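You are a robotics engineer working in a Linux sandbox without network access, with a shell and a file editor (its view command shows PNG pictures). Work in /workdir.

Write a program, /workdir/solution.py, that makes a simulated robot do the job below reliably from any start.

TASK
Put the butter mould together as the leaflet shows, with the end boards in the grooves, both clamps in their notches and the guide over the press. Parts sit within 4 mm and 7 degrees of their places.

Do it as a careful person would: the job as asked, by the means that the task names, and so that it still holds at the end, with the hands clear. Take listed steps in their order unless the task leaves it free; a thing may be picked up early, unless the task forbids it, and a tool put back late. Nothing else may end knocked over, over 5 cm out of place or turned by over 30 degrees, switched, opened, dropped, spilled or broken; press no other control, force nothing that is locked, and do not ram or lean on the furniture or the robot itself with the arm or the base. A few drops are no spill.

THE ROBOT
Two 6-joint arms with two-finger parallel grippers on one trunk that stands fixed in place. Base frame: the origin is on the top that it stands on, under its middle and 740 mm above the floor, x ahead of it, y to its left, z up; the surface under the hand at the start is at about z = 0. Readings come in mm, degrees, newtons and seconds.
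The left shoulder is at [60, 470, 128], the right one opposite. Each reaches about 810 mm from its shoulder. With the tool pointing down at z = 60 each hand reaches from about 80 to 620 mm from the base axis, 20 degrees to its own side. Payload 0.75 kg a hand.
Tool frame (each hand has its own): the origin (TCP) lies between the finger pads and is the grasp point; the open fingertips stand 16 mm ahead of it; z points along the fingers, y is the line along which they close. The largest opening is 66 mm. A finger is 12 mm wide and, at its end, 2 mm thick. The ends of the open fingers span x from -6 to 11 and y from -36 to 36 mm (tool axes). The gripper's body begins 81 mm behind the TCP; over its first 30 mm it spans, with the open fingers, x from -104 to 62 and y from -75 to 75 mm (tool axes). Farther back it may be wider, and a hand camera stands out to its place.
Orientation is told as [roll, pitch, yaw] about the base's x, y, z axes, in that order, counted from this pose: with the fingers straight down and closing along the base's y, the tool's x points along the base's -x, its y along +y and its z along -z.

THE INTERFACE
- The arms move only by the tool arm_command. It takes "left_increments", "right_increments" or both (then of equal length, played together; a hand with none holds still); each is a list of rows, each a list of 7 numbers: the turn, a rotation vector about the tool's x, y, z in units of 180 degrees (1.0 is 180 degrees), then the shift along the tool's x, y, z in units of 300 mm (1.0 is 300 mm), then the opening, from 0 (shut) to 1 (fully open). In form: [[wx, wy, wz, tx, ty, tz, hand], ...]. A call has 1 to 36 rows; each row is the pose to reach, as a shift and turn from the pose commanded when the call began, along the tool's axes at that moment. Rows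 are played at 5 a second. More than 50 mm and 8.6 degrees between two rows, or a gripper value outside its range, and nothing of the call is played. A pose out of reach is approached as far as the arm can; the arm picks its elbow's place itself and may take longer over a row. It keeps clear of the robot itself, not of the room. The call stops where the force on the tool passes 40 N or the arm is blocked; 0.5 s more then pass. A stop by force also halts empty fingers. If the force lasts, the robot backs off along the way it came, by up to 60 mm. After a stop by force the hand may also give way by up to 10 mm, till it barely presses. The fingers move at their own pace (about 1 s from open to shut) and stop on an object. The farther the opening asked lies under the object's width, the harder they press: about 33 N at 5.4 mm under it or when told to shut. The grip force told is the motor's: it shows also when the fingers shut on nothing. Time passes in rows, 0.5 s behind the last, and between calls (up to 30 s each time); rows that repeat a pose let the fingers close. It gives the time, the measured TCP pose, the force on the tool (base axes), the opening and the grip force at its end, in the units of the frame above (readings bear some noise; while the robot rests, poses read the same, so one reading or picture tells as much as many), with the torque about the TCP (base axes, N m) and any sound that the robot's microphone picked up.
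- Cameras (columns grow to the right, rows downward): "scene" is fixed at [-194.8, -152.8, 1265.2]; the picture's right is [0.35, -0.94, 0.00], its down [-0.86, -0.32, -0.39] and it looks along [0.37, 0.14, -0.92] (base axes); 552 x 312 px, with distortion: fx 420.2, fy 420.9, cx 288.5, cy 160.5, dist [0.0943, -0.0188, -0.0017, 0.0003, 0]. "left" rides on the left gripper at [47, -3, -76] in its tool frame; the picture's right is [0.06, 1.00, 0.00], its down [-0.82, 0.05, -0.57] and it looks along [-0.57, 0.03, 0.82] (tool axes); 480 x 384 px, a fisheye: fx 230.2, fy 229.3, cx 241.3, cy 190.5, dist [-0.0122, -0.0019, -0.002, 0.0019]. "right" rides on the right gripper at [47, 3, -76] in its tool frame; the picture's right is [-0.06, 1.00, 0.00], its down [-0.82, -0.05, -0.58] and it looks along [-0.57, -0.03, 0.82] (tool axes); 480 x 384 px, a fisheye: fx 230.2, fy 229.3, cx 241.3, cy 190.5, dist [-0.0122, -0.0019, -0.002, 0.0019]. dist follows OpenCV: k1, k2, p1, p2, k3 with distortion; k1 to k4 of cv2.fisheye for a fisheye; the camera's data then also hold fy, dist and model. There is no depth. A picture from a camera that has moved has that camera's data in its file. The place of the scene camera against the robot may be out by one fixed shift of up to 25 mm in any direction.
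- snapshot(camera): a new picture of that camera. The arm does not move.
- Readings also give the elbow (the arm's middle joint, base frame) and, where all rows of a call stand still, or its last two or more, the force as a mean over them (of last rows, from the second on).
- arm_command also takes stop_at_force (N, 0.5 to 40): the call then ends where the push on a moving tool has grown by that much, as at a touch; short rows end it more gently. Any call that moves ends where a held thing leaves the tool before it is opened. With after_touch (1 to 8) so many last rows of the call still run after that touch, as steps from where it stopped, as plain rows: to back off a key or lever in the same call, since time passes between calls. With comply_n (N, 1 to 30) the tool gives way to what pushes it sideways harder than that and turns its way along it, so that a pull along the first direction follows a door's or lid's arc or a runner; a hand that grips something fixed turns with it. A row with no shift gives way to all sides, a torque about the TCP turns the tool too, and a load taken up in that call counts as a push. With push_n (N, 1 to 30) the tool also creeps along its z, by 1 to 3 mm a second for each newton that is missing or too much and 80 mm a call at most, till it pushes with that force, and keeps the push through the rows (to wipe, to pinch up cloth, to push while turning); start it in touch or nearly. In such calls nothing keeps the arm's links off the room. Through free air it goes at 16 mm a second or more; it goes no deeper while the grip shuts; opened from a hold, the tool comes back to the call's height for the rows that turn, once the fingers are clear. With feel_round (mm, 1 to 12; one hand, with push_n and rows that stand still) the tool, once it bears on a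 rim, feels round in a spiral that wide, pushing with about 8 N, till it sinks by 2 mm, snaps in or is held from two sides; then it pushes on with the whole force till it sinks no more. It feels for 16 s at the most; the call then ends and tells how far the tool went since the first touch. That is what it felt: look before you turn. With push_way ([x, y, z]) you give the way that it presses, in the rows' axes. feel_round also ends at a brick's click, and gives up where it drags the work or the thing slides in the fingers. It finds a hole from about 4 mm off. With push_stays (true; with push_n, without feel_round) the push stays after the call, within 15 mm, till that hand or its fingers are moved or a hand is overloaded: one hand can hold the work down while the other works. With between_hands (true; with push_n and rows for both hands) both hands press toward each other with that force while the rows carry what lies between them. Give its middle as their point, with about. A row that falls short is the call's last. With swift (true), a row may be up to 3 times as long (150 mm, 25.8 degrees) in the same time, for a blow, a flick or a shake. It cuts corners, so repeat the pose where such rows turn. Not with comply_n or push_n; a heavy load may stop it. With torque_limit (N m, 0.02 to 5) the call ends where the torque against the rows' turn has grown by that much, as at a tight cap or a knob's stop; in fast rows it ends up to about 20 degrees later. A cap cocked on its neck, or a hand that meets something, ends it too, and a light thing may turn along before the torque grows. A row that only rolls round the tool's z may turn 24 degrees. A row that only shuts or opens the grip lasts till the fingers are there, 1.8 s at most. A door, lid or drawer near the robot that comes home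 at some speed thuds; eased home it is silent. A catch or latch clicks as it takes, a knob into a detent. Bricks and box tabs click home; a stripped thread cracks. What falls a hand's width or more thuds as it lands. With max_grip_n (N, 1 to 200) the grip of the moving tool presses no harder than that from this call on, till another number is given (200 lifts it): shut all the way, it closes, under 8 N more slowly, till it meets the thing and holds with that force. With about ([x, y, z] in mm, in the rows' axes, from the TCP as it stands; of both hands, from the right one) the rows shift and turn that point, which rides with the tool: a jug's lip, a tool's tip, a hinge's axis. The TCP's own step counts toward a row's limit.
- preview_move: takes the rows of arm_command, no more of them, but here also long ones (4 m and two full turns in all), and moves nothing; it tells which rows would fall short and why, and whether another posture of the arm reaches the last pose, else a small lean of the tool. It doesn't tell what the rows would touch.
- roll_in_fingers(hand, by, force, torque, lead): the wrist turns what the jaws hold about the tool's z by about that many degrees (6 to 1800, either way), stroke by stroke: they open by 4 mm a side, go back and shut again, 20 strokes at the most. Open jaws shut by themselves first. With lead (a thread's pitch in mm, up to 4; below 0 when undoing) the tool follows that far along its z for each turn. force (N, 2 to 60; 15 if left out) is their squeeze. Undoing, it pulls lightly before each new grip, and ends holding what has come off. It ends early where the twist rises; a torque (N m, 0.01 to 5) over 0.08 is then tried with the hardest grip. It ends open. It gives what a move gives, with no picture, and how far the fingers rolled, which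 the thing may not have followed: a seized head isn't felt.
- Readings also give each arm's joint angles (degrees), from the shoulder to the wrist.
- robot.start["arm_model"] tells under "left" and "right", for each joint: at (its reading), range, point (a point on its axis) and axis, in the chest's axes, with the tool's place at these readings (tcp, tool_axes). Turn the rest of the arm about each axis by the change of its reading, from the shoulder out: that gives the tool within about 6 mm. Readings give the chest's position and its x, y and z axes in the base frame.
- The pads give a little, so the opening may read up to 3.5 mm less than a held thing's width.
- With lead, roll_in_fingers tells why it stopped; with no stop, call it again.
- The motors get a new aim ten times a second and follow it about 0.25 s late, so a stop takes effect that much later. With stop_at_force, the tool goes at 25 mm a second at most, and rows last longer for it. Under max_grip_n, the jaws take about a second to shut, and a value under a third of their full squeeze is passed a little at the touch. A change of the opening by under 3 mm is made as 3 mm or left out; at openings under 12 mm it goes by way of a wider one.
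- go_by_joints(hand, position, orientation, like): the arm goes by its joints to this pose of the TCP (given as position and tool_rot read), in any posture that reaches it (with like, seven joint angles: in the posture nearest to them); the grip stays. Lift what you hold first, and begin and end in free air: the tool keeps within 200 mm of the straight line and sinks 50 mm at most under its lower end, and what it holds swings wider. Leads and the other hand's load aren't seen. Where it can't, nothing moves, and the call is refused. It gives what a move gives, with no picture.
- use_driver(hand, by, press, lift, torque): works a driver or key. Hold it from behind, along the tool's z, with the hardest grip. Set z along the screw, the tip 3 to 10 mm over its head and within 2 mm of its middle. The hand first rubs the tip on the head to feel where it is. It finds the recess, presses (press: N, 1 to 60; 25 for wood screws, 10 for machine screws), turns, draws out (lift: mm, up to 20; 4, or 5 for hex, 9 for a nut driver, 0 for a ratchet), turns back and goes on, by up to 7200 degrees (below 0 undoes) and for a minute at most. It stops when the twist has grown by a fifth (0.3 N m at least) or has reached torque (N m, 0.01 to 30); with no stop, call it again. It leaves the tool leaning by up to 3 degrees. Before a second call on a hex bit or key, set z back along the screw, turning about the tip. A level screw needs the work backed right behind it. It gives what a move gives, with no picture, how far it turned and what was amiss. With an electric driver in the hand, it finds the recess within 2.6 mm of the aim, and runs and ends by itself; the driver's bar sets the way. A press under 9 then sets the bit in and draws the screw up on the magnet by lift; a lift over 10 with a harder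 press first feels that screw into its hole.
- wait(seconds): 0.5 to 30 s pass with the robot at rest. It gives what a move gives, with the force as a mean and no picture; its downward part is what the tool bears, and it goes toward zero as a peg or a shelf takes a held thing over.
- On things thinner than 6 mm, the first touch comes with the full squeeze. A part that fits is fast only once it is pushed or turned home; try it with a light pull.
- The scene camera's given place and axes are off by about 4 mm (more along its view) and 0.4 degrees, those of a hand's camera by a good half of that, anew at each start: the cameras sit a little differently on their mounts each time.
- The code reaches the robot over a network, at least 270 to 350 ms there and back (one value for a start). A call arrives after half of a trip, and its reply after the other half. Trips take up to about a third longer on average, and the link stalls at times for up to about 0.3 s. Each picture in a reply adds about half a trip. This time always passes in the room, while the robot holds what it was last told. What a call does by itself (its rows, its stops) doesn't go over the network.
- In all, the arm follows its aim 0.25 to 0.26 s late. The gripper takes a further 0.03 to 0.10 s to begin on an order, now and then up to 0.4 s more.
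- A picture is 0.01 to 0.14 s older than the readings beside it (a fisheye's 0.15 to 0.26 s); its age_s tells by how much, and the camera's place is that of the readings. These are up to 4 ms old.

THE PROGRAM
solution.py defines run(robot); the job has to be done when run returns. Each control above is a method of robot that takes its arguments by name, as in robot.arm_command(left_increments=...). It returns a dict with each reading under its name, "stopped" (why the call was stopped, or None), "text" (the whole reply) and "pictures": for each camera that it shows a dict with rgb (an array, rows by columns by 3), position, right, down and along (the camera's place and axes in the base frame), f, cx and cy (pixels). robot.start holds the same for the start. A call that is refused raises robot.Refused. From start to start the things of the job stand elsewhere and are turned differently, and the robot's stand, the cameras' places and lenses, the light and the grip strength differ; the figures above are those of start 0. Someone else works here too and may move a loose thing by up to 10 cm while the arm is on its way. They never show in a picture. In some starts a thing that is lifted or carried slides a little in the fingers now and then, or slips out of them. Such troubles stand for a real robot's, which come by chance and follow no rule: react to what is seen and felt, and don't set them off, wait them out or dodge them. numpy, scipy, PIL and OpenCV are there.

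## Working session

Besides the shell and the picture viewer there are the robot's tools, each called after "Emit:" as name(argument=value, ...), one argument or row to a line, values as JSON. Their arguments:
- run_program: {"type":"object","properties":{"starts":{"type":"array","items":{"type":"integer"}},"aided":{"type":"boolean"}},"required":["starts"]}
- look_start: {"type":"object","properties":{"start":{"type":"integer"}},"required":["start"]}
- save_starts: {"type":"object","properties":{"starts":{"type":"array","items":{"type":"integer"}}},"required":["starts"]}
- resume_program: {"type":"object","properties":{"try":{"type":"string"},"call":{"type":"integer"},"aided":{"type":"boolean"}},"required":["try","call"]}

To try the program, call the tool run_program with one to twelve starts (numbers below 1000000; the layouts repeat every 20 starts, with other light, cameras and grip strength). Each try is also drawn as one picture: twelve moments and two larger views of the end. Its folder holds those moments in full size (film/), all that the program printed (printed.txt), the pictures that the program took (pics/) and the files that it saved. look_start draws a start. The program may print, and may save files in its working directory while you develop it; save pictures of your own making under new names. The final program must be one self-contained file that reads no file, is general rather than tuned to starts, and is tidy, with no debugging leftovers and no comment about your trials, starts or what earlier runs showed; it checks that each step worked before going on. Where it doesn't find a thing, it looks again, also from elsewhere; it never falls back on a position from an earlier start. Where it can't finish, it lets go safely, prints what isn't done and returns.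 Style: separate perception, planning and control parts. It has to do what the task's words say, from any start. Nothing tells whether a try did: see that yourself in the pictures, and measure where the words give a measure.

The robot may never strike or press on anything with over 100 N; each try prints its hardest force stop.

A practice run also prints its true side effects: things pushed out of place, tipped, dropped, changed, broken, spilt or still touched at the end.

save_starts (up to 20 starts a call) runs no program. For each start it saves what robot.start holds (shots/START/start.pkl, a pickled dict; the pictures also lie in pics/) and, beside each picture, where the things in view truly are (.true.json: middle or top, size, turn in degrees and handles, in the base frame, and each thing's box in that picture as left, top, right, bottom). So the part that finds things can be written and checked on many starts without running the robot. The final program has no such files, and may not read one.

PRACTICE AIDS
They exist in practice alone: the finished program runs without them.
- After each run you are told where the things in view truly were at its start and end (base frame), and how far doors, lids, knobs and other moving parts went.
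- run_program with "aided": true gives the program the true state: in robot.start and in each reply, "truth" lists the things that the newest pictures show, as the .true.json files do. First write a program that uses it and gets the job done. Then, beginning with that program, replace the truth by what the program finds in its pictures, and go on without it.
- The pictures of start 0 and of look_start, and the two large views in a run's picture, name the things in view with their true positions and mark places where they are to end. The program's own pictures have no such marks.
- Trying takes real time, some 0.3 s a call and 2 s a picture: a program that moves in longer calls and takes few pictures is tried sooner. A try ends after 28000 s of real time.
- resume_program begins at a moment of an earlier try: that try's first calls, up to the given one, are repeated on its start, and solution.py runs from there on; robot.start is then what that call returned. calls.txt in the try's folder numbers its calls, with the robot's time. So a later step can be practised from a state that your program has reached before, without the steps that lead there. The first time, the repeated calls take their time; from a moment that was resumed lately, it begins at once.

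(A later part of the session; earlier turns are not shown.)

```bash
cd /workdir && ls src runs | head -80 && wc -l src/p*.py && cat build.sh
```

```text
runs:
002_start10
003_start10
004_start10
005_start10
006_start10
007_start10
008_start15
009_start1
009_start15
009_start4
010_start21
010_start30
010_start31
010_start35
010_start36
010_start39
011_start41
011_start43
011_start55
011_start59
012_start60
012_start62
012_start65
012_start66
012_start67
012_start68
013_start62
013_start65
013_start66
013_start69
014_start70
014_start71
014_start72
014_start73
014_start74
014_start76
014_start77
014_start78

src:
an4.py
bundle.py
dev.py
ed.py
explore2.py
explore3.py
explore_lib.py
fingerfit.py
fit0.py
joints.py
kin0.py
kinfit.py
ortho.py
p0_head.py
p1_geom.py
p2_parts.py
p3_fit.py
p4_belief.py
p5_eyes.py
p6_arm.py
p7_plan.py
p8_hands.py
p9_job.py
plot.py
replay.py
shapes0.py
slips.py
stats.py
t1.py
t_exam.py
t_find.py
t_fric.py
t_hist.py
t_plan.py
t_told.py
t_tone.py
viewer.py
wrap.py
    16 src/p0_head.py
   229 src/p1_geom.py
   150 src/p2_parts.py
   322 src/p3_fit.py
   169 src/p4_belief.py
   343 src/p5_eyes.py
   118 src/p6_arm.py
   265 src/p7_plan.py
   350 src/p8_hands.py
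   184 src/p9_job.py
    14 src/plot.py
  2160 total
#!/bin/bash
cd /workdir; cat src/p[0-9]_*.py > solution.py; [ "$1" = final ] || cat src/wrap.py >> solution.py; python3 -c "import ast;ast.parse(open('solution.py').read())"; wc -l solution.py
```

```bash
cd /workdir && cat src/p0*.py src/p1*.py src/p2*.py
```

```text
"""Assemble the butter mould: sides, end boards, clamps, press and guide, in the leaflet's order.

The program has four parts: geometry (frames, the arms, the shapes of the things), perception
(fitting those shapes to pictures), control (moving the soft arms exactly) and planning (the job).
Lengths are in mm, angles in degrees unless a name says otherwise, poses are 4 x 4 matrices.
"""
import itertools
import math
from dataclasses import dataclass

import cv2
import numpy as np
from scipy.linalg import block_diag
from scipy.spatial import ConvexHull
from scipy.spatial.transform import Rotation


# ======================================================================================
# Geometry: frames
# ======================================================================================

def turn(axis, degrees):
    """Pose that turns about 'x', 'y' or 'z'."""
    first, second = {"x": (1, 2), "y": (2, 0), "z": (0, 1)}[axis]
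    result = np.eye(4)
    result[first, first] = result[second, second] = math.cos(math.radians(degrees))
    result[second, first] = math.sin(math.radians(degrees))
    result[first, second] = -result[second, first]
    return result


def shift(x=0.0, y=0.0, z=0.0):
    return pose((x, y, z))


def pose(position=(0.0, 0.0, 0.0), rotation=None):
    result = np.eye(4)
    result[:3, 3] = position
    if rotation is not None:
        result[:3, :3] = rotation
    return result


def inverse(frame):
    return pose(-frame[:3, :3].T @ frame[:3, 3], frame[:3, :3].T)


def apply(frame, points):
    return np.asarray(points, float) @ frame[:3, :3].T + frame[:3, 3]


def unit(vectors):
    return vectors / (np.linalg.norm(vectors, axis=-1, keepdims=True) + 1e-12)


def wrap(degrees, period=360.0):
    return (degrees + period / 2) % period - period / 2


def heading(frame):
    """Direction of the frame's x axis seen from above."""
    return float(np.degrees(np.arctan2(frame[1, 0], frame[0, 0])))


def lean(frame):
    """Angle between the frame's z axis and the vertical."""
    return float(np.degrees(np.arccos(np.clip(frame[2, 2], -1.0, 1.0))))


def motion(twist):
    """Pose that shifts by twist[:3] and turns by the rotation vector twist[3:] (radians)."""
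    return pose(twist[:3], cv2.Rodrigues(np.array(twist[3:], float))[0])


def nudged(frame, twist, pivot=None):
    """The frame shifted by twist[:3] and turned by twist[3:] (radians) about a pivot."""
    pivot = frame[:3, 3] if pivot is None else pivot
    rotation = motion(twist)[:3, :3]
    return pose(pivot + twist[:3] + rotation @ (frame[:3, 3] - pivot), rotation @ frame[:3, :3])


def twist_between(start, end):
    """The twist that nudges start into end."""
    rotation = Rotation.from_matrix(end[:3, :3] @ start[:3, :3].T).as_rotvec()
    return np.concatenate([end[:3, 3] - start[:3, 3], rotation])


def between(start, end, count):
    """Evenly spaced poses after start, up to end."""
    twist = twist_between(start, end)
    return [nudged(start, twist * k / count) for k in range(1, count + 1)]


def distance(start, end):
    """(mm, degrees) between two poses."""
    twist = twist_between(start, end)
    return float(np.linalg.norm(twist[:3])), float(np.degrees(np.linalg.norm(twist[3:])))


def spread(mm, degrees, frame=np.eye(4)):
    """Covariance of a twist from its standard deviations (one value, or three along a frame's axes)."""
    root = np.kron(np.eye(2), frame[:3, :3]) * np.concatenate([np.broadcast_to(mm, 3), np.radians(np.broadcast_to(degrees, 3))])
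    return root @ root.T


def lever(arm):
    """Turns a twist about a point into the same twist about a point that far from it."""
    link = np.eye(6)
    link[:3, 3:] = np.cross(np.eye(3), arm).T
    return link


# ======================================================================================
# Geometry: shapes made of convex pieces
# ======================================================================================

COLOURS = {"wood": (225, 180, 122), "pale": (225, 208, 160), "dark": (80, 45, 20),
           "groove": (95, 45, 16), "slot": (125, 88, 45), "print": (160, 104, 42),
           "rack": (170, 125, 70), "felt": (52, 84, 66), "table": (196, 182, 168),
           "finger": (25, 25, 30), "unknown": (196, 182, 168)}
MATERIALS = list(COLOURS)


def box(x, y, z, material):
    return np.array([(a, b, c) for a in x for b in y for c in z], float), material


def prism(outline, axis, span, material):
    """A convex outline drawn out along an axis (0, 1 or 2)."""
    return np.array([np.insert(np.array(p, float), axis, s) for p in outline for s in span]), material


def round_piece(rings, material, facets=20):
    """A convex turned piece from (radius, height) pairs."""
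    angles = np.arange(facets) * 2 * np.pi / facets
    return np.array([(r * np.cos(a), r * np.sin(a), z) for r, z in rings for a in angles]), material


def mirrored(pieces, axis):
    flip = np.where(np.arange(3) == axis, -1.0, 1.0)
    return pieces + [(corners * flip, material) for corners, material in pieces]


def placed(pieces, frame):
    return [(apply(frame, corners), material) for corners, material in pieces]


class Shape:
    """A union of convex pieces, with points along every edge that may show in a picture."""

    def __init__(self, pieces, spacing=2.0):
        planes, edges = [], []
        for corners, _ in pieces:
            hull = ConvexHull(corners)
            planes.append(hull.equations[np.unique(hull.equations.round(4) + 0.0, axis=0, return_index=True)[1]])
            edges += self._edges(hull)
        counts = [len(p) for p in planes]
        self.planes = np.vstack(planes)
        self.first_plane = np.concatenate([[0], np.cumsum(counts)[:-1]])
        self.piece_of_plane = np.repeat(np.arange(len(pieces)), counts)
        self.material = np.array([MATERIALS.index(m) for _, m in pieces])
        self.corners = np.vstack([c for c, _ in pieces])
        self.low, self.high = self.corners.min(0), self.corners.max(0)
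        self.middle = (self.low + self.high) / 2
        self._sample(edges, spacing)
        self.skin = self._skin(pieces)

    @staticmethod
    def _skin(pieces, spacing=8.0):
        """Points all over the pieces' faces, about one in each cube of that size, and their corners."""
        points = []
        for corners, _ in pieces:
            for triangle in corners[ConvexHull(corners).simplices]:
                count = int(np.ptp(triangle, axis=0).max() / spacing * 1.5) + 1
                shares = [(i, j, count - i - j) for i in range(count + 1) for j in range(count + 1 - i)]
                points.append(np.array(shares) / count @ triangle)
        points = np.vstack(points)
        corners = np.vstack([c for c, _ in pieces])
        return np.vstack([points[np.unique(np.round(points / spacing), axis=0, return_index=True)[1]],
                          corners[ConvexHull(corners).vertices]])

    @staticmethod
    def _edges(hull):
        found = []
        for facet, neighbours in enumerate(hull.neighbors):
            for k, other in enumerate(neighbours):
                normals = hull.equations[[facet, other], :3]
                if other > facet and normals[0] @ normals[1] < 0.9999:
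                    found.append((hull.points[np.delete(hull.simplices[facet], k)], normals))
        return found

    def _sample(self, edges, spacing):
        points, tangents, normals, numbers = [], [], [], []
        for number, ((start, end), pair) in enumerate(edges):
            count = int(round(np.linalg.norm(end - start) / spacing))
            for fraction in (np.arange(count) + 0.5) / max(count, 1):
                points.append(start + fraction * (end - start))
                tangents.append(unit(end - start))
                normals.append(pair)
                numbers.append(number)
        points, tangents, normals = np.array(points), np.array(tangents), np.array(normals)
        across = np.cross(tangents, normals[:, 0])
        angles = (np.arange(12) + 0.5) * np.pi / 6
        ring = np.array([self._material_at(points + 0.4 * (np.cos(a) * normals[:, 0] + np.sin(a) * across))
                         for a in angles]).T
        solid = (ring >= 0).sum(1)
        mixed = ring.max(1) != np.where(ring >= 0, ring, 99).min(1)
        curved = np.einsum("ij,ij->i", normals[:, 0], normals[:, 1]) > 0.85
        keep = np.flatnonzero((solid < 12) & ((solid != 6) | mixed | curved))
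        keep = keep[np.random.default_rng(0).permutation(len(keep))]
        self.points, self.tangents, self.normals = points[keep], tangents[keep], normals[keep]
        self.curved, self.edge, self.spacing = curved[keep], np.array(numbers)[keep], spacing

    def _material_at(self, points):
        inside = np.maximum.reduceat(points @ self.planes[:, :3].T + self.planes[:, 3], self.first_plane, axis=1) < 0
        last = inside.shape[1] - 1 - inside[:, ::-1].argmax(1)
        return np.where(inside.any(1), self.material[last], -1)

    def gap(self, points, enough=30.0):
        """The least distance of the points (own frame) from the shape, below zero inside it."""
        points = points[((points > self.low - enough) & (points < self.high + enough)).all(1)]
        if not len(points):
            return enough
        outside = self.planes[:, :3] @ points.T + self.planes[:, 3:]
        return min(float(np.maximum.reduceat(outside, self.first_plane).min()), enough)

    def cast(self, origin, rays):
        """For rays from a point (own frame): distance to the first hit, its normal and material."""
        depth = np.full(len(rays), np.inf)
        normal, material = np.zeros((len(rays), 3)), np.zeros(len(rays), int)
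        bounds = (np.array([self.low, self.high])[:, None] - origin) / np.where(rays == 0, 1e-12, rays)
        near = np.flatnonzero(np.maximum(bounds.min(0).max(1), 0) <= bounds.max(0).min(1))
        if len(near):
            slope = (self.planes[:, :3] @ rays[near].T).astype(np.float32)
            slope[slope == 0] = 1e-12
            reach = -(self.planes[:, :3] @ origin + self.planes[:, 3]).astype(np.float32)[:, None] / slope
            entries = np.where(slope < 0, reach, -np.inf)
            enter = np.maximum.reduceat(entries, self.first_plane)
            leave = np.minimum.reduceat(np.where(slope > 0, reach, np.inf), self.first_plane)
            enter[(enter > leave) | (enter < 0)] = np.inf
            piece = enter.argmin(0)
            plane = np.where(self.piece_of_plane[:, None] == piece, entries, -np.inf).argmax(0)
            depth[near], normal[near], material[near] = enter.min(0), self.planes[plane, :3], self.material[piece]
        return depth, normal, material

# ======================================================================================
# Geometry: the mould's parts (origin under the middle, x along the length) and the mat
# ======================================================================================

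MAT_HALF, MAT_TOP = np.array([155.0, 270.0]), 11.0
BASE_TOP, SLOT_FLOOR, SLOT_Y = 24.0, 15.0, 42.0
SIDE_TOP, NOTCH_FLOOR, GROOVE_X, NOTCH_X = 74.0, 66.0, 60.0, 77.0
CLAMP_LEG, GUIDE_LEG = 20.0, 12.0
FOOT = 1.5                                         # bevelled lower edges show this much higher

SIDE_RACKS = [shift(-55, 165, MAT_TOP) @ turn("z", 180), shift(-55, 240, MAT_TOP)]
END_RACKS = [shift(-100, -170, MAT_TOP), shift(-100, -235, MAT_TOP)]

# The parts' places in the base's frame, in the leaflet's order.
SEATS = {"side -y": shift(0, -SLOT_Y, SLOT_FLOOR), "side +y": shift(0, SLOT_Y, SLOT_FLOOR) @ turn("z", 180),
         "end -x": shift(-GROOVE_X, 0, BASE_TOP) @ turn("z", 90), "end +x": shift(GROOVE_X, 0, BASE_TOP) @ turn("z", 90),
         "clamp -x": shift(-NOTCH_X, 0, SLOT_FLOOR + NOTCH_FLOOR - CLAMP_LEG) @ turn("z", 90),
         "clamp +x": shift(NOTCH_X, 0, SLOT_FLOOR + NOTCH_FLOOR - CLAMP_LEG) @ turn("z", 90),
         "press": shift(0, 0, BASE_TOP), "guide": shift(0, 0, SLOT_FLOOR + SIDE_TOP - GUIDE_LEG) @ turn("z", 90)}


def mat_pieces():
    x, y = MAT_HALF
    pieces = [box((-x, x), (-y, y), (0, MAT_TOP - 1), "rack"),
              box((0.5 - x, x - 0.5), (0.5 - y, y - 0.5), (MAT_TOP - 1, MAT_TOP), "felt")]
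    for rack in SIDE_RACKS:
        pieces += placed(mirrored([box((-50, 50), (7.5, 15.5), (0, 12), "rack")], 1), rack)
    for rack in END_RACKS:
        pieces += placed(mirrored([box((-25, 25), (5.5, 13.5), (0, 12), "rack")], 1), rack)
    return pieces


def base_pieces():
    end, inner, outer, lip = 90.6, SLOT_Y - 7.5, SLOT_Y + 7.5, BASE_TOP - 1.5
    length, deep, paint = (-end, end), (SLOT_FLOOR, lip), (BASE_TOP - 1, BASE_TOP + 0.02)
    pieces = [box((-108, 108), (-68, 68), (FOOT, SLOT_FLOOR), "wood"),
              prism([(side * y, z) for side in (-1, 1) for y, z in ((inner, SLOT_FLOOR), (inner, lip), (inner - 1.5, BASE_TOP))], 0, length, "wood")]
    pieces += mirrored([box((end, 108), (-68, 68), (SLOT_FLOOR, BASE_TOP), "wood")], 0)
    rim = prism([(outer, SLOT_FLOOR), (outer, lip), (outer + 1.5, BASE_TOP), (68, BASE_TOP), (68, SLOT_FLOOR)], 0, length, "wood")
    shadow = [box(length, (inner, outer), (SLOT_FLOOR - 1, SLOT_FLOOR + 0.02), "slot"),
              box(length, (inner - 1, inner + 0.02), deep, "slot"), box(length, (outer - 0.02, outer + 1), deep, "slot")]
    shadow += mirrored([box((end - 0.02, end + 1), (inner, outer), (SLOT_FLOOR, BASE_TOP - 0.02), "slot")], 0)
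    pieces += mirrored([rim, *shadow, box((-45, 45), (26, 27.3), paint, "print")], 1)
    pieces += mirrored([box((46, 47.3), (-25, 25), paint, "print")], 0)
    petal = [prism([(4, 0), (13, 3.4), (21.5, 0), (13, -3.4)], 2, paint, "print")]
    for angle in range(0, 360, 45):
        pieces += placed(petal, turn("z", angle))
    return pieces


def side_pieces():
    """The grooves are in the face toward +y."""
    thick, high = (-7, 7), (FOOT, SIDE_TOP)
    groove, notch = (GROOVE_X - 5.5, GROOVE_X + 5.5), (NOTCH_X - 7.5, NOTCH_X + 7.5)
    half = [box(groove, (-7, 2.5), high, "wood"), box(groove, (2, 2.52), (FOOT + 0.02, SIDE_TOP - 0.02), "groove"),
            box((groove[1], notch[0]), thick, high, "wood"), box(notch, thick, (FOOT, NOTCH_FLOOR), "wood"),
            box((notch[1], 90), thick, high, "wood")]
    return [box((-groove[0], groove[0]), thick, high, "wood")] + mirrored(half, 0)


def end_pieces():
    return [box((-39, 39), (-5, 5), (FOOT, 65), "pale")]


def clamp_pieces():
    leg = prism([(49.5, CLAMP_LEG), (63, CLAMP_LEG), (63, 0), (52.5, 0), (49.5, 5)], 1, (-7, 7), "dark")
    return [box((-63, 63), (-7, 7), (CLAMP_LEG, 38), "dark")] + mirrored([leg], 0)


def press_pieces():
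    return [box((-54, 54), (-34, 34), (FOOT, 12), "wood"), round_piece([(14, 12), (9.5, 22)], "wood"),
            round_piece([(9.5, 22), (9.5, 68)], "wood"),
            round_piece([(9.5, 66), (14, 72), (14, 94), (9, 99), (3, 100)], "wood")]


def guide_pieces():
    high, c, s = (GUIDE_LEG, 28), math.cos(math.radians(15)), math.sin(math.radians(15))
    sector = [prism([(15.5, 0), (24, 0), (24 * c, 24 * s), (15.5 * c, 15.5 * s)], 2, high, "pale")]
    ring = [piece for angle in range(0, 360, 15) for piece in placed(sector, turn("z", angle))]
    leg = prism([(50, GUIDE_LEG), (62, GUIDE_LEG), (62, 0), (53, 0), (50, 4)], 1, (-11, 11), "pale")
    return ring + mirrored([box((20, 62), (-11, 11), high, "pale"), leg], 0)


SHAPES = {"mat": Shape(mat_pieces(), 4.0), "base": Shape(base_pieces()), "side": Shape(side_pieces()),
          "end": Shape(end_pieces()), "clamp": Shape(clamp_pieces()), "press": Shape(press_pieces()),
          "guide": Shape(guide_pieces())}
RACKS = Shape(mat_pieces()[2:], 50.0)
NAMES = ["mat", "base", "side 1", "side 2", "end 1", "end 2", "clamp 1", "clamp 2", "press", "guide"]


def kind_of(name):
    return name.split()[0]


# ======================================================================================
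# Geometry: the arms (six joints, from the shoulder to the wrist) and their grippers
# ======================================================================================

SIDES = {"left": -1.0, "right": 1.0}
DOWN = turn("y", 180)                              # the tool's pose at zero roll, pitch and yaw
ELBOW_OFFSET, UPPER_ARM, FOREARM, HAND = 59.5, 300.0, 300.0, 199.8
FULL_OPENING, FINGERTIP = 66.0, 16.0
LENS = np.array([47.0, 0.0, -76.0])                # about where a hand's camera is in the tool's frame


def shoulder(side):
    return np.array([60.0, -470.0 * SIDES[side], 128.0])


def tool_pose(side, joints):
    sign, q = SIDES[side], joints
    return (pose(shoulder(side)) @ turn("z", sign * q[0]) @ turn("y", q[1]) @ shift(ELBOW_OFFSET, 0, UPPER_ARM)
            @ turn("y", q[2]) @ shift(z=FOREARM) @ turn("z", sign * q[3]) @ turn("y", q[4])
            @ turn("z", sign * q[5]) @ shift(z=HAND))


def joint_angles(side, tool):
    """The joints for a tool pose, elbow up; out of reach they give the stretched arm."""
    sign, upper = SIDES[side], math.hypot(ELBOW_OFFSET, UPPER_ARM)
    wrist = tool[:3, 3] - HAND * tool[:3, 2] - shoulder(side)
    swing = math.degrees(math.atan2(wrist[1], wrist[0]))
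    bend = math.acos(max(-1.0, min(1.0, (wrist @ wrist - upper ** 2 - FOREARM ** 2) / (2 * upper * FOREARM))))
    offset = math.atan2(ELBOW_OFFSET, UPPER_ARM)
    raised = (math.atan2(math.hypot(wrist[0], wrist[1]), wrist[2]) - offset
              - math.atan2(FOREARM * math.sin(bend), upper + FOREARM * math.cos(bend)))
    rest = (turn("z", swing) @ turn("y", math.degrees(raised + bend + offset)))[:3, :3].T @ tool[:3, :3]
    return np.degrees([sign * math.radians(swing), raised, bend + offset, sign * math.atan2(rest[1, 2], rest[0, 2]),
                       math.acos(max(-1.0, min(1.0, rest[2, 2]))), sign * math.atan2(rest[2, 1], -rest[2, 0])])


def slack(joints):
    """How far the joints are from the limits that the program keeps to; below zero beyond them."""
    low, high = np.array([-40, -80, 20, -130, 12, -170]), np.array([110, 68, 150, 130, 123, 170])
    return float(min((joints - low).min(), (high - joints).min()))


FINGER_PIECES = [(np.array([(x, y, FINGERTIP) for x in (-1, 8.5) for y in (-0.4, 1.6)]
                           + [(x, y, -46) for x in (-22.8, 22.5) for y in (5.5, 22.5)]), "finger"),
                 box((-27, 28), (5.5, 24), (-81, -46), "finger")]
SHAPES["fingers"] = Shape(mirrored(placed(FINGER_PIECES[:1], shift(y=FULL_OPENING / 2)), 1), 1.0)
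FINGER = Shape(FINGER_PIECES, 20.0)
PALM = Shape([box((-64, 64), (-77, 77), (-150, -81), "dark"), box((-120, -64), (-30, 30), (-150, -81), "dark")], 50.0)


def finger_points(opening, points=FINGER.skin):
    """Points of both fingers in the tool's frame."""
    one = points + (0, opening / 2, 0)
    return one, one * (1, -1, 1)
```

```bash
cd /workdir && cat src/p3*.py
```

```text
# ======================================================================================
# Perception: cameras and the fit of shapes to the edges in a picture
# ======================================================================================

GAMMA = 2.2
WORK_AREA = np.array([(70.0, -470.0), (600.0, 470.0)])
UNKNOWN = MATERIALS.index("unknown")


def tones(rgb):
    """Log brightness and two log colour ratios: their steps don't depend on the light."""
    log = np.log(np.maximum(np.asarray(rgb, np.float32), 0) + 8.0)
    return np.stack([log @ np.float32([0.35, 0.5, 0.15]), log[..., 0] - log[..., 1], log[..., 1] - log[..., 2]], -1)


PALETTE = tones(list(COLOURS.values()))


class Camera:
    """A picture with its lens and the pose that it is believed to have been taken from."""

    def __init__(self, name, picture):
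        self.name = name
        self.light = cv2.GaussianBlur((np.asarray(picture["rgb"], np.float32) / 255) ** GAMMA, (0, 0), 0.6)
        self.rgb = 255 * self.light ** (1 / GAMMA)
        self.focal = np.array([picture["f"], picture.get("fy", picture["f"])], float)
        self.centre = np.array([picture["cx"], picture["cy"]], float)
        self.lens = np.array(picture.get("dist", np.zeros(5)), float)
        self.fisheye = picture.get("model") == "fisheye"
        axes = np.array([picture["right"], picture["down"], picture["along"]], float).T
        self.told = pose(picture["position"], Rotation.from_matrix(axes).as_matrix())
        self.frame = self.told.copy()
        self.field = np.zeros(self.rgb.shape[:2], np.uint8)
        self.field[2:-2, 2:-2] = 1
        if self.fisheye:
            rows, columns = np.indices(self.field.shape)
            self.field[(np.hypot(columns - self.centre[0], rows - self.centre[1]) > 1.05 * self.focal[0])
                       | (rows > self.centre[1] + 0.6 * self.focal[1])] = 0
        self.usable = self.field.copy()            # the part of the field that no finger covers
        self.jaws = (np.eye(4), 0.0)               # the camera's pose in the tool's frame, and the opening

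    def hide(self, points, margin):
        """Leave out what a convex thing covers, and some pixels round it."""
        hull = cv2.convexHull(np.rint(self.project(points)).astype(np.int32))
        cv2.fillConvexPoly(self.usable, hull, 0)
        cv2.polylines(self.usable, [hull], True, 0, 2 * margin)

    def between_fingers(self, points):
        """Which of the points lie between the fingers' faces, where the camera always sees them."""
        lens, opening = self.jaws
        return np.abs(apply(lens @ inverse(self.frame), points)[:, 1]) < opening / 2 + 1.6

    def rays(self, pixels):
        """Directions in the room that pixels look along."""
        angles = np.linspace(0.0, 1.45 if self.fisheye else 0.9, 60)
        fan = apply(self.frame, 100 * np.stack([np.sin(angles), 0 * angles, np.cos(angles)], 1))
        offsets = (pixels - self.centre) / self.focal
        angle = np.interp(np.linalg.norm(offsets, axis=1), (self.project(fan)[:, 0] - self.centre[0]) / self.focal[0], angles)
        return np.hstack([unit(offsets) * np.sin(angle)[:, None], np.cos(angle)[:, None]]) @ self.frame[:3, :3].T

    def project(self, points):
        local = apply(inverse(self.frame), points)
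        k = self.lens
        if self.fisheye:
            radius = np.hypot(local[..., 0], local[..., 1]) + 1e-9
            angle = np.minimum(np.arctan2(radius, local[..., 2]), 1.6)
            bent = angle * np.polyval([k[3], k[2], k[1], k[0], 1.0], angle ** 2)
            return self.centre + self.focal * local[..., :2] * (bent / radius)[..., None]
        x, y = np.moveaxis(np.clip(local[..., :2] / np.maximum(local[..., 2:], 1.0), -1.5, 1.5), -1, 0)
        square = x * x + y * y
        gain = np.polyval([k[4], k[1], k[0], 1.0], square)
        return self.centre + self.focal * np.stack([x * gain + 2 * k[2] * x * y + k[3] * (square + 2 * x * x),
                                                    y * gain + k[2] * (square + 2 * y * y) + 2 * k[3] * x * y], -1)

    def sample(self, pixels, image=None):
        """The amount of light (or an image's values) at pixels (rows by columns by 2)."""
        return cv2.remap(self.light if image is None else image, pixels.astype(np.float32), None,
                         cv2.INTER_LINEAR if image is None else cv2.INTER_NEAREST)


class Body:
    """One of the things, somewhere in the room."""

    def __init__(self, name, frame):
        self.name, self.kind, self.frame = name, kind_of(name), frame
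        self.shape = SHAPES[self.kind]

    @property
    def middle(self):
        return apply(self.frame, self.shape.middle)


def cast(bodies, origin, rays):
    """Distance, normal and material of what each ray meets first; the table lies behind it all."""
    depth = np.where(rays[:, 2] < -1e-6, -(origin[2] + 1.0) / np.minimum(rays[:, 2], -1e-6), 1e5)
    spots = (origin + depth[:, None] * rays)[:, :2]
    known = ((spots > WORK_AREA[0]) & (spots < WORK_AREA[1])).all(1)
    normals, material = np.tile((0.0, 0.0, 1.0), (len(rays), 1)), np.where(known, MATERIALS.index("table"), UNKNOWN)
    for body in bodies:
        rotation = body.frame[:3, :3]
        hit, normal, stuff = body.shape.cast(apply(inverse(body.frame), origin), rays @ rotation)
        nearer = hit < depth
        depth[nearer], normals[nearer], material[nearer] = hit[nearer], normal[nearer] @ rotation.T, stuff[nearer]
    return depth, normals, material


class Outline:
    """The edge points of one body that should show in a picture, and the edges found beside them."""

    STEP = 0.5                                     # pixels between the samples across an edge
    READING = 25.0                                 # pixels of an edge that are worth one reading
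    LEAST_WORTH = 1 / 12                           # neighbouring edge points share their errors
    ANY_EDGE = 0.2                                 # what a strong edge of an unexpected kind still counts
    CLUTTER = 0.25                                 # how well a point matches by chance
    CHANCE = np.array([0.30, 0.09, 0.13])          # how far a tone step may differ from the model's
    SHADOW = np.array([1.0, -0.15, -0.3])          # wood gets richer in colour as it gets darker

    def __init__(self, camera, body, scene, limit=420, held=False):
        self.body, self.field = body, camera.field if held else camera.usable
        index = self._visible(camera, scene, limit, held)
        self._expect(camera, scene, index)
        self.count = len(self.points)

    def _visible(self, camera, scene, limit, held):
        """The numbers of the shape's edge points that the camera sees."""
        shape, frame, eye = self.body.shape, self.body.frame, camera.frame[:3, 3]
        facing = np.einsum("ijk,ik->ij", shape.normals, apply(inverse(frame), eye) - shape.points) > 0
        index = np.flatnonzero(facing.any(1) & ~(shape.curved & facing.all(1)))
        points = apply(frame, shape.points[index])
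        pixels = camera.project(points)[None]
        keep = camera.sample(pixels, camera.usable)[0] > 0
        if held:
            keep |= camera.between_fingers(points) & (camera.sample(pixels, camera.field)[0] > 0)
        index, points = index[keep][:3 * limit], points[keep][:3 * limit]
        return index[cast(scene, eye, unit(points - eye))[0] > np.linalg.norm(points - eye, axis=1) - 0.6][:limit]

    def _expect(self, camera, scene, index):
        """Keep the points at which the tone should change; note by how much, and how surely."""
        shape, frame, eye = self.body.shape, self.body.frame, camera.frame[:3, 3]
        points, tangents = apply(frame, shape.points[index]), shape.tangents[index] @ frame[:3, :3].T
        ranges = np.linalg.norm(points - eye, axis=1)
        sideways = np.cross(unit(points - eye), tangents)
        pixel = unit(sideways) * (ranges / camera.focal[0])[:, None]
        rays = unit(points + np.array([-1.8, -0.1, 0.1, 1.8])[:, None, None] * pixel - eye)
        depth, normals, material = (each.reshape(4, len(points), *each.shape[1:]) for each in cast(scene, eye, rays.reshape(-1, 3)))
        spots = depth[..., None] * rays
        own, whole = (self._step(spots[pair], normals[pair], material[pair]) for pair in ([1, 2], [0, 3]))
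        size, pixels = np.linalg.norm(whole / self.CHANCE, axis=1), camera.project(points)
        beside_finger = camera.sample(pixels[None], camera.usable)[0] == 0 if len(points) else np.zeros(0, bool)
        vague = (material[1:3] == UNKNOWN).any(0) | (beside_finger & (np.abs(depth[1] - depth[2]) > 5))
        keep = vague | ((size > 0.5) & (np.einsum("ij,ij->i", own, whole / self.CHANCE ** 2) > 0.5 * size ** 2))
        keep &= np.linalg.norm(sideways, axis=1) > 0.25
        span = spots[3] - spots[0]
        hollow = (np.einsum("ij,ij->i", span, normals[0]) > 0.05) & (np.einsum("ij,ij->i", span, normals[3]) < -0.05)
        hollow &= np.linalg.norm(span, axis=1) < 12 * np.linalg.norm(pixel, axis=1) + 2
        self.points, self.pixels, self.step, self.vague = points[keep], pixels[keep], whole[keep], vague[keep]
        self.stray = np.where(vague, 0.2, np.where(hollow, 0.5, np.clip(0.3 / np.maximum(size, 0.1), 0.04, 0.5)))[keep]
        along = (camera.project(self.points + 0.1 * tangents[keep]) - self.pixels) / 0.1
        edge, pitch = shape.edge[index[keep]], np.linalg.norm(along, axis=1) * shape.spacing / self.READING
        self.worth = np.maximum(np.minimum(pitch, np.sqrt(pitch / np.bincount(edge)[edge])), self.LEAST_WORTH)
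        self.along = unit(along)
        self.across = self.along[:, ::-1] * [1.0, -1.0]
        side = camera.project(self.points + pixel[keep]) - self.pixels
        self.across *= np.sign(np.einsum("ij,ij->i", self.across, side))[:, None]
        moved = camera.project(self.points + 0.1 * np.eye(3)[:, None]) - self.pixels
        self.gain = np.einsum("kij,ij->ik", moved, self.across) / 0.1

    def _step(self, spots, normals, material):
        """The step in tone between two surfaces: steep ones and those that lie deeper are darker."""
        light = np.log(0.74 + 0.26 * normals[..., 2]) - 0.22 * np.minimum((spots[..., 2].max(0) - spots[..., 2]) / 15, 1.0)
        tone = PALETTE[material] + light[..., None] * self.SHADOW
        return tone[1] - tone[0]

    def search(self, camera, reach):
        """Offsets and weights of the best edges across each point."""
        pad = 4
        half = int(reach / self.STEP) + pad
        offsets = np.arange(-half, half + 1) * self.STEP
        line = self.pixels[:, None] + offsets[None, :, None] * self.across[:, None]
        profile = np.mean([camera.sample(line + k * self.along[:, None]) for k in (-1.2, 0.0, 1.2)], axis=0)
        slope = np.linalg.norm(profile[:, 2:] - profile[:, :-2], axis=2)
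        before, here, after = slope[:, pad - 2:-pad], slope[:, pad - 1:-pad + 1], slope[:, pad:-pad + 2]
        tone = tones(255 * profile ** (1 / GAMMA))
        seen = tone[:, 2 * pad:] - tone[:, :-2 * pad]
        size = ((seen / self.CHANCE) ** 2).sum(2)
        misfit = self._misfit(seen, self.step[:, None])
        alike = np.exp(-0.5 * misfit / (1.0 + 0.08 * size)) * size / (size + 0.35)
        weight = np.where(self.vague[:, None], 0.6 * size / (size + 1.0), np.maximum(alike, self.ANY_EDGE * size / (size + 4.0)))
        weight *= here / (here + 0.03 * profile[:, pad:-pad].mean(2) + 0.002)
        weight *= (here >= before) & (here > after) & (camera.sample(line[:, pad:-pad], self.field) > 0)
        exact = offsets[pad:-pad] + self.STEP * 0.5 * (after - before) / np.maximum(2 * here - before - after, 1e-6)
        best = np.argsort(-weight, axis=1)[:, :max(3, int(reach / 3))]
        self.weights = np.take_along_axis(weight, best, 1)
        self.offsets = np.where(self.weights > 0, np.take_along_axis(exact, best, 1), 0.0)

    def _misfit(self, seen, model):
        """How unlike the model's step a seen one is; it may be weaker or stronger."""
        scale = np.clip((seen * model / self.CHANCE ** 2).sum(2) / (((model / self.CHANCE) ** 2).sum(2) + 1e-9), 0.45, 3.0)
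        return (((seen - scale[..., None] * model) / self.CHANCE) ** 2).sum(2)

    def jacobian(self, pivot):
        """Pixels across each edge for a twist of the body about a pivot."""
        return np.hstack([self.gain, np.cross(self.points - pivot, self.gain)])

    def match(self, width=1.0):
        """How well each point lies on an edge of the right kind, from 0 to 1."""
        near = self.weights * np.exp(-0.5 * (self.offsets / width) ** 2)
        return np.minimum(near.max(1) / 0.3, 1.0)


class Fit:
    """Moves a camera and some bodies, within their joint covariance, till their edges fit the picture.

    The state is the camera's twist about a pivot, then each body's twist about its middle. Held bodies
    ride with the camera. Afterwards quality tells for each body what share of its edge points was
    found, and shown how many of them there are.
    """

    def __init__(self, camera, pivot, bodies, prior, scene, held=()):
        self.camera, self.pivot, self.bodies, self.scene, self.held = camera, pivot, bodies, scene, held
        self.information, self.covariance, self.state = np.linalg.inv(prior), prior, np.zeros(len(prior))
        self.starts = [camera.frame] + [body.frame for body in bodies]
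        self.grips = [inverse(camera.frame) @ body.frame for body in held]
        self.random = np.random.default_rng(1)
        if self._linearise():
            swing = np.sqrt(np.einsum("ij,jk,ik->i", self.jacobian, prior, self.jacobian))
            self._run(float(np.clip(3.0 * np.percentile(swing, 85), 3.0, 60.0)))
        else:
            self._seek(3.0)
        self.shown = {o.body.name: o.count for o in self.outlines}
        self.trust = {o.body.name: -np.log(o.stray) @ o.worth for o in self.outlines}
        self.found = {o.body.name: -np.log(o.stray) @ (o.worth * o.match()) if o.count else 0.0 for o in self.outlines}
        self.merit = self._score(np.zeros(len(prior)), 0.8) if len(self.jacobian) else 0.0

    def quality(self, *names):
        """The share of these bodies' edge points that were found, the plain ones counting more."""
        return sum(self.found[name] for name in names) / (sum(self.trust[name] for name in names) + 1e-6)

    def _run(self, reach):
        reaches = [reach / 2.3 ** k for k in range(4) if reach / 2.3 ** k > 4.0] + [3.0, 3.0]
        for reach in reaches:
            self._seek(reach)
            step = self._search(reach) if reach > 4 else np.zeros(len(self.state))
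            self._set(self.state + self._refine(step, (1.5, 1.0, 0.7) if reach > 4 else (1.0, 0.7, 0.5, 0.5)))
            if not self._linearise():
                break
        self._seek(3.0)

    def _set(self, state):
        self.state = state
        self.camera.frame = nudged(self.starts[0], state[:6], self.pivot)
        carried = self.camera.frame @ inverse(self.starts[0])
        for body, grip in zip(self.held, self.grips):
            body.frame = self.camera.frame @ grip
        for k, body in enumerate(self.bodies, 1):
            body.frame = nudged(self.starts[k], state[6 * k:6 * k + 6], apply(self.starts[k], body.shape.middle))
            if body in self.held:
                body.frame = carried @ body.frame

    def _linearise(self):
        self.outlines = [Outline(self.camera, body, self.scene, held=body in self.held) for body in self.bodies]
        blocks = []
        for k, outline in enumerate(self.outlines, 1):
            block = np.zeros((outline.count, len(self.state)))
            if outline.count:
                block[:, 6 * k:6 * k + 6] = outline.jacobian(outline.body.middle)
                if outline.body not in self.held:
                    block[:, :6] = -outline.jacobian(self.pivot + self.state[:3])
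            blocks.append(block)
        self.jacobian = np.vstack(blocks)
        return len(self.jacobian) >= 12

    def _seek(self, reach):
        seen = [outline for outline in self.outlines if outline.count]
        for outline in seen:
            outline.search(self.camera, reach)
        if seen:
            self.offsets, self.stray = np.vstack([o.offsets for o in seen]), np.concatenate([o.stray for o in seen])
            self.worth = np.concatenate([o.worth for o in seen])
            self.weights = np.vstack([o.weights for o in seen]) * (1 - self.stray[:, None]) / Outline.CLUTTER

    def _near(self, step, width):
        misses = self.offsets - (self.jacobian @ step)[:, None]
        return misses, self.weights * np.exp(-0.5 * (misses / width) ** 2)

    def _score(self, step, width):
        state = self.state + step
        return self.worth @ np.log(self._near(step, width)[1].max(1) + self.stray) - 0.5 * state @ self.information @ state

    def _refine(self, step, widths):
        for width in widths:
            misses, near = self._near(step, width)
            share = near * (self.worth / (near.sum(1) + self.stray) / (0.45 * width) ** 2)[:, None]
            normal = (self.jacobian.T * share.sum(1)) @ self.jacobian + self.information
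            pull = self.jacobian.T @ (share * misses).sum(1) - self.information @ (self.state + step)
            step = step + np.linalg.solve(normal, pull)
        self.covariance = np.linalg.inv(normal)
        return step

    def _search(self, reach, draws=500, tries=6):
        """The best of many random steps, each drawn onto the nearest edges."""
        rows = self.random.permutation(len(self.jacobian))[:400]
        width = max(1.5, reach / 8)
        grid = np.arange(-int(reach) - 3, int(reach) + 4)
        near = self.weights[rows, :, None] * np.exp(-0.5 * ((self.offsets[rows, :, None] - grid) / width) ** 2)
        table = np.log1p(near.max(1) / self.stray[rows, None]) * self.worth[rows, None]
        table[:, [0, -1]] = 0.0
        limited = np.linalg.inv(self.information + self.jacobian.T @ self.jacobian / len(self.jacobian) * 4 / reach ** 2)
        root = np.linalg.cholesky(limited)
        steps = np.zeros((1, len(self.state)))
        for size in (1.0, 0.5, 0.25):
            parents = steps[np.arange(draws) % len(steps)]
            steps = np.vstack([steps, parents + size * self.random.standard_normal(parents.shape) @ root.T])
            columns = np.clip(np.rint(steps @ self.jacobian[rows].T).astype(int) - grid[0], 0, len(grid) - 1)
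            steps = steps[np.argsort(-table[np.arange(len(rows)), columns].sum(1))[:25]]
        starts = [np.zeros(len(self.state))] + list(steps[::4][:tries])
        ends = [self._refine(step, (1.5 * width, width, width, 1.5, 1.0)) for step in starts]
        return max(ends, key=lambda step: self._score(step, 1.0))
```

```bash
cd /workdir && cat src/p4*.py
```

```text
# ======================================================================================
# Perception: what is believed about the things and about the errors of the arms and cameras
# ======================================================================================

class FixedMount:
    """The scene camera: its true pose is the told one, nudged by an unknown twist."""

    def __init__(self):
        self.doubt, self.errors = spread(11.0, 0.4), np.zeros(6)

    def camera(self, told, errors):
        return nudged(told, errors)

    def pivot(self, told):
        return told[:3, 3] + self.errors[:3]


class HandMount:
    """An arm with its camera: how their true poses follow from the joint readings.

    The errors are the joints' offsets and three twists: of the shoulder, of the hand on the wrist,
    and a small remainder at the tool, which holds only near the posture where it was seen.
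    """

    SHOULDER, WRIST, REMAINDER = slice(6, 12), slice(12, 18), slice(18, 24)
    REMAINDER_DOUBT = spread(0.6, 0.15)

    def __init__(self, side, lens):
        self.side, self.errors = side, np.zeros(24)
        self.lens = lens                           # the camera's pose in the tool's frame
        self.doubt = block_diag(np.diag(np.radians([1.3, 1.0, 1.0, 2.8, 2.2, 3.8]) ** 2),
                                spread(3.0, 0.35), spread(1.2, 0.25), self.REMAINDER_DOUBT)

    def _ends(self, errors):
        return (nudged(np.eye(4), errors[self.SHOULDER], shoulder(self.side)),
                motion(errors[self.WRIST] + errors[self.REMAINDER]))

    def tool(self, joints, errors=None):
        errors = self.errors if errors is None else errors
        first, last = self._ends(errors)
        return first @ tool_pose(self.side, joints + np.degrees(errors[:6])) @ last

    def joints(self, tool):
        """The readings at which the tool truly has this pose."""
        first, last = self._ends(self.errors)
        return joint_angles(self.side, inverse(first) @ tool @ inverse(last)) - np.degrees(self.errors[:6])

    def camera(self, told, errors):
        """The camera's true pose for a told pose of the tool."""
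        return self.tool(joint_angles(self.side, told), errors) @ self.lens

    def pivot(self, told):
        return self.tool(joint_angles(self.side, told))[:3, 3]


class Belief:
    """Places of the things and errors of the mounts, under one covariance (a Kalman filter)."""

    def __init__(self, mounts):
        self.mounts, self.bodies = mounts, {}
        self.held = {}                             # for a hand: (name, pose in its camera's frame)
        blocks = {**{name: mount.doubt for name, mount in mounts.items()}, **{name: np.eye(6) for name in NAMES}}
        self.doubt = block_diag(*blocks.values())
        ends = np.cumsum([len(block) for block in blocks.values()])
        self.rows = {name: np.arange(end - len(block), end) for (name, block), end in zip(blocks.items(), ends)}

    def __getitem__(self, name):
        return self.bodies[name]

    def others(self, *names):
        return [body for name, body in self.bodies.items() if name not in names]

    def save(self):
        return ({name: body.frame for name, body in self.bodies.items()},
                {name: mount.errors for name, mount in self.mounts.items()}, dict(self.held), self.doubt.copy())

    def restore(self, saved):
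        frames, errors, held, doubt = saved
        self.held = dict(held)
        self.bodies, self.doubt = {name: Body(name, frame) for name, frame in frames.items()}, doubt.copy()
        for name, mount in self.mounts.items():
            mount.errors = errors[name]

    def put(self, name, frame, doubt):
        """Begin anew with a thing's place."""
        rows = self.rows[name]
        self.bodies[name] = Body(name, frame)
        self.doubt[rows], self.doubt[:, rows] = 0.0, 0.0
        self.doubt[np.ix_(rows, rows)] = doubt

    def attach(self, name, frame, carrier, doubt, kept=0.0):
        """A thing sits in another one, within a doubt of this frame; keep only a share of what else is known of it."""
        rows, link = self.rows[name], np.eye(len(self.doubt))
        middle = pose(SHAPES[kind_of(name)].middle)
        twist = kept * twist_between(frame @ middle, self[name].frame @ middle) if kept else np.zeros(6)
        self.bodies[name] = Body(name, nudged(frame @ middle, twist) @ inverse(middle))
        link[rows] *= kept
        link[np.ix_(rows, self.rows[carrier])] = (1 - kept) * lever(self[name].middle - self[carrier].middle)
        self.doubt = link @ self.doubt @ link.T
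        self.loosen([name], (1 - kept ** 2) * doubt)

    def loosen(self, names, doubt):
        """Allow that these things have moved together, by a twist about the first one's middle."""
        link = np.zeros((len(self.doubt), 6))
        for name in names:
            link[self.rows[name]] = lever(self[name].middle - self[names[0]].middle)
        self.doubt += link @ doubt @ link.T

    def fade(self, side, kept):
        """Keep only a share of what is known about an arm's local remainder."""
        mount, scale = self.mounts[side], np.ones(len(self.doubt))
        rows = self.rows[side][mount.REMAINDER]
        scale[rows] = kept
        mount.errors = mount.errors * scale[self.rows[side]]
        self.doubt *= np.outer(scale, scale)
        self.doubt[np.ix_(rows, rows)] += (1 - kept ** 2) * mount.REMAINDER_DOUBT

    def unsettle(self, side, doubt):
        """Allow that an arm is farther from its believed pose than was thought."""
        rows = self.rows[side][self.mounts[side].REMAINDER]
        self.doubt[np.ix_(rows, rows)] += doubt

    def aim(self, camera):
        """Give the camera, and what its hand holds, the believed pose."""
        mount = self.mounts[camera.name]
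        camera.frame = mount.camera(camera.told, mount.errors)
        if camera.name in self.held:
            name, grip = self.held[camera.name]
            rows, axes = self.rows[name], np.kron(np.eye(2), (camera.frame @ grip @ inverse(self[name].frame))[:3, :3])
            self.doubt[rows] = axes @ self.doubt[rows]
            self.doubt[:, rows] = self.doubt[:, rows] @ axes.T
            self[name].frame = camera.frame @ grip

    def observe(self, camera, names):
        """Take in what a picture's edges tell about these things and the camera. Returns the fit."""
        mount, bodies = self.mounts[camera.name], [self[name] for name in names]
        self.aim(camera)
        start, pivot = camera.frame, mount.pivot(camera.told)
        link = np.zeros((6 + 6 * len(names), len(self.doubt)))
        for row, step in zip(self.rows[camera.name], 1e-4 * np.eye(len(mount.errors))):
            change = mount.camera(camera.told, mount.errors + step) @ inverse(start)
            link[:6, row] = 1e4 * np.concatenate([apply(change, pivot) - pivot, twist_between(np.eye(4), change)[3:]])
        for k, name in enumerate(names, 1):
            link[6 * k:6 * k + 6, self.rows[name]] = np.eye(6)
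        prior = link @ self.doubt @ link.T + block_diag(*[spread(0.02, 0.005)] * (1 + len(names)))
        held = [self[self.held[camera.name][0]]] if camera.name in self.held else []
        fit = Fit(camera, pivot, bodies, prior, self.others(), held)
        for body in held:
            self.held[camera.name] = (body.name, inverse(camera.frame) @ body.frame)
        gain = self.doubt @ link.T @ np.linalg.inv(prior)
        self.doubt -= gain @ (prior - fit.covariance) @ gain.T
        self.doubt = (self.doubt + self.doubt.T) / 2
        change = gain @ fit.state
        for body in self.others(*names):
            body.frame = nudged(body.frame, change[self.rows[body.name]], body.middle)
        for name, each in self.mounts.items():
            each.errors = each.errors + change[self.rows[name]]
        self._absorb(mount, camera, link[:6, self.rows[camera.name]], pivot)
        return fit

    @staticmethod
    def _absorb(mount, camera, link, pivot):
        """Large changes aren't quite linear: adjust the errors till they give the fitted camera pose."""
        for _ in range(2):
            rest = camera.frame @ inverse(mount.camera(camera.told, mount.errors))
            twist = np.concatenate([apply(rest, pivot) - pivot, twist_between(np.eye(4), rest)[3:]])
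            mount.errors = mount.errors + mount.doubt @ link.T @ np.linalg.solve(link @ mount.doubt @ link.T, twist)
```

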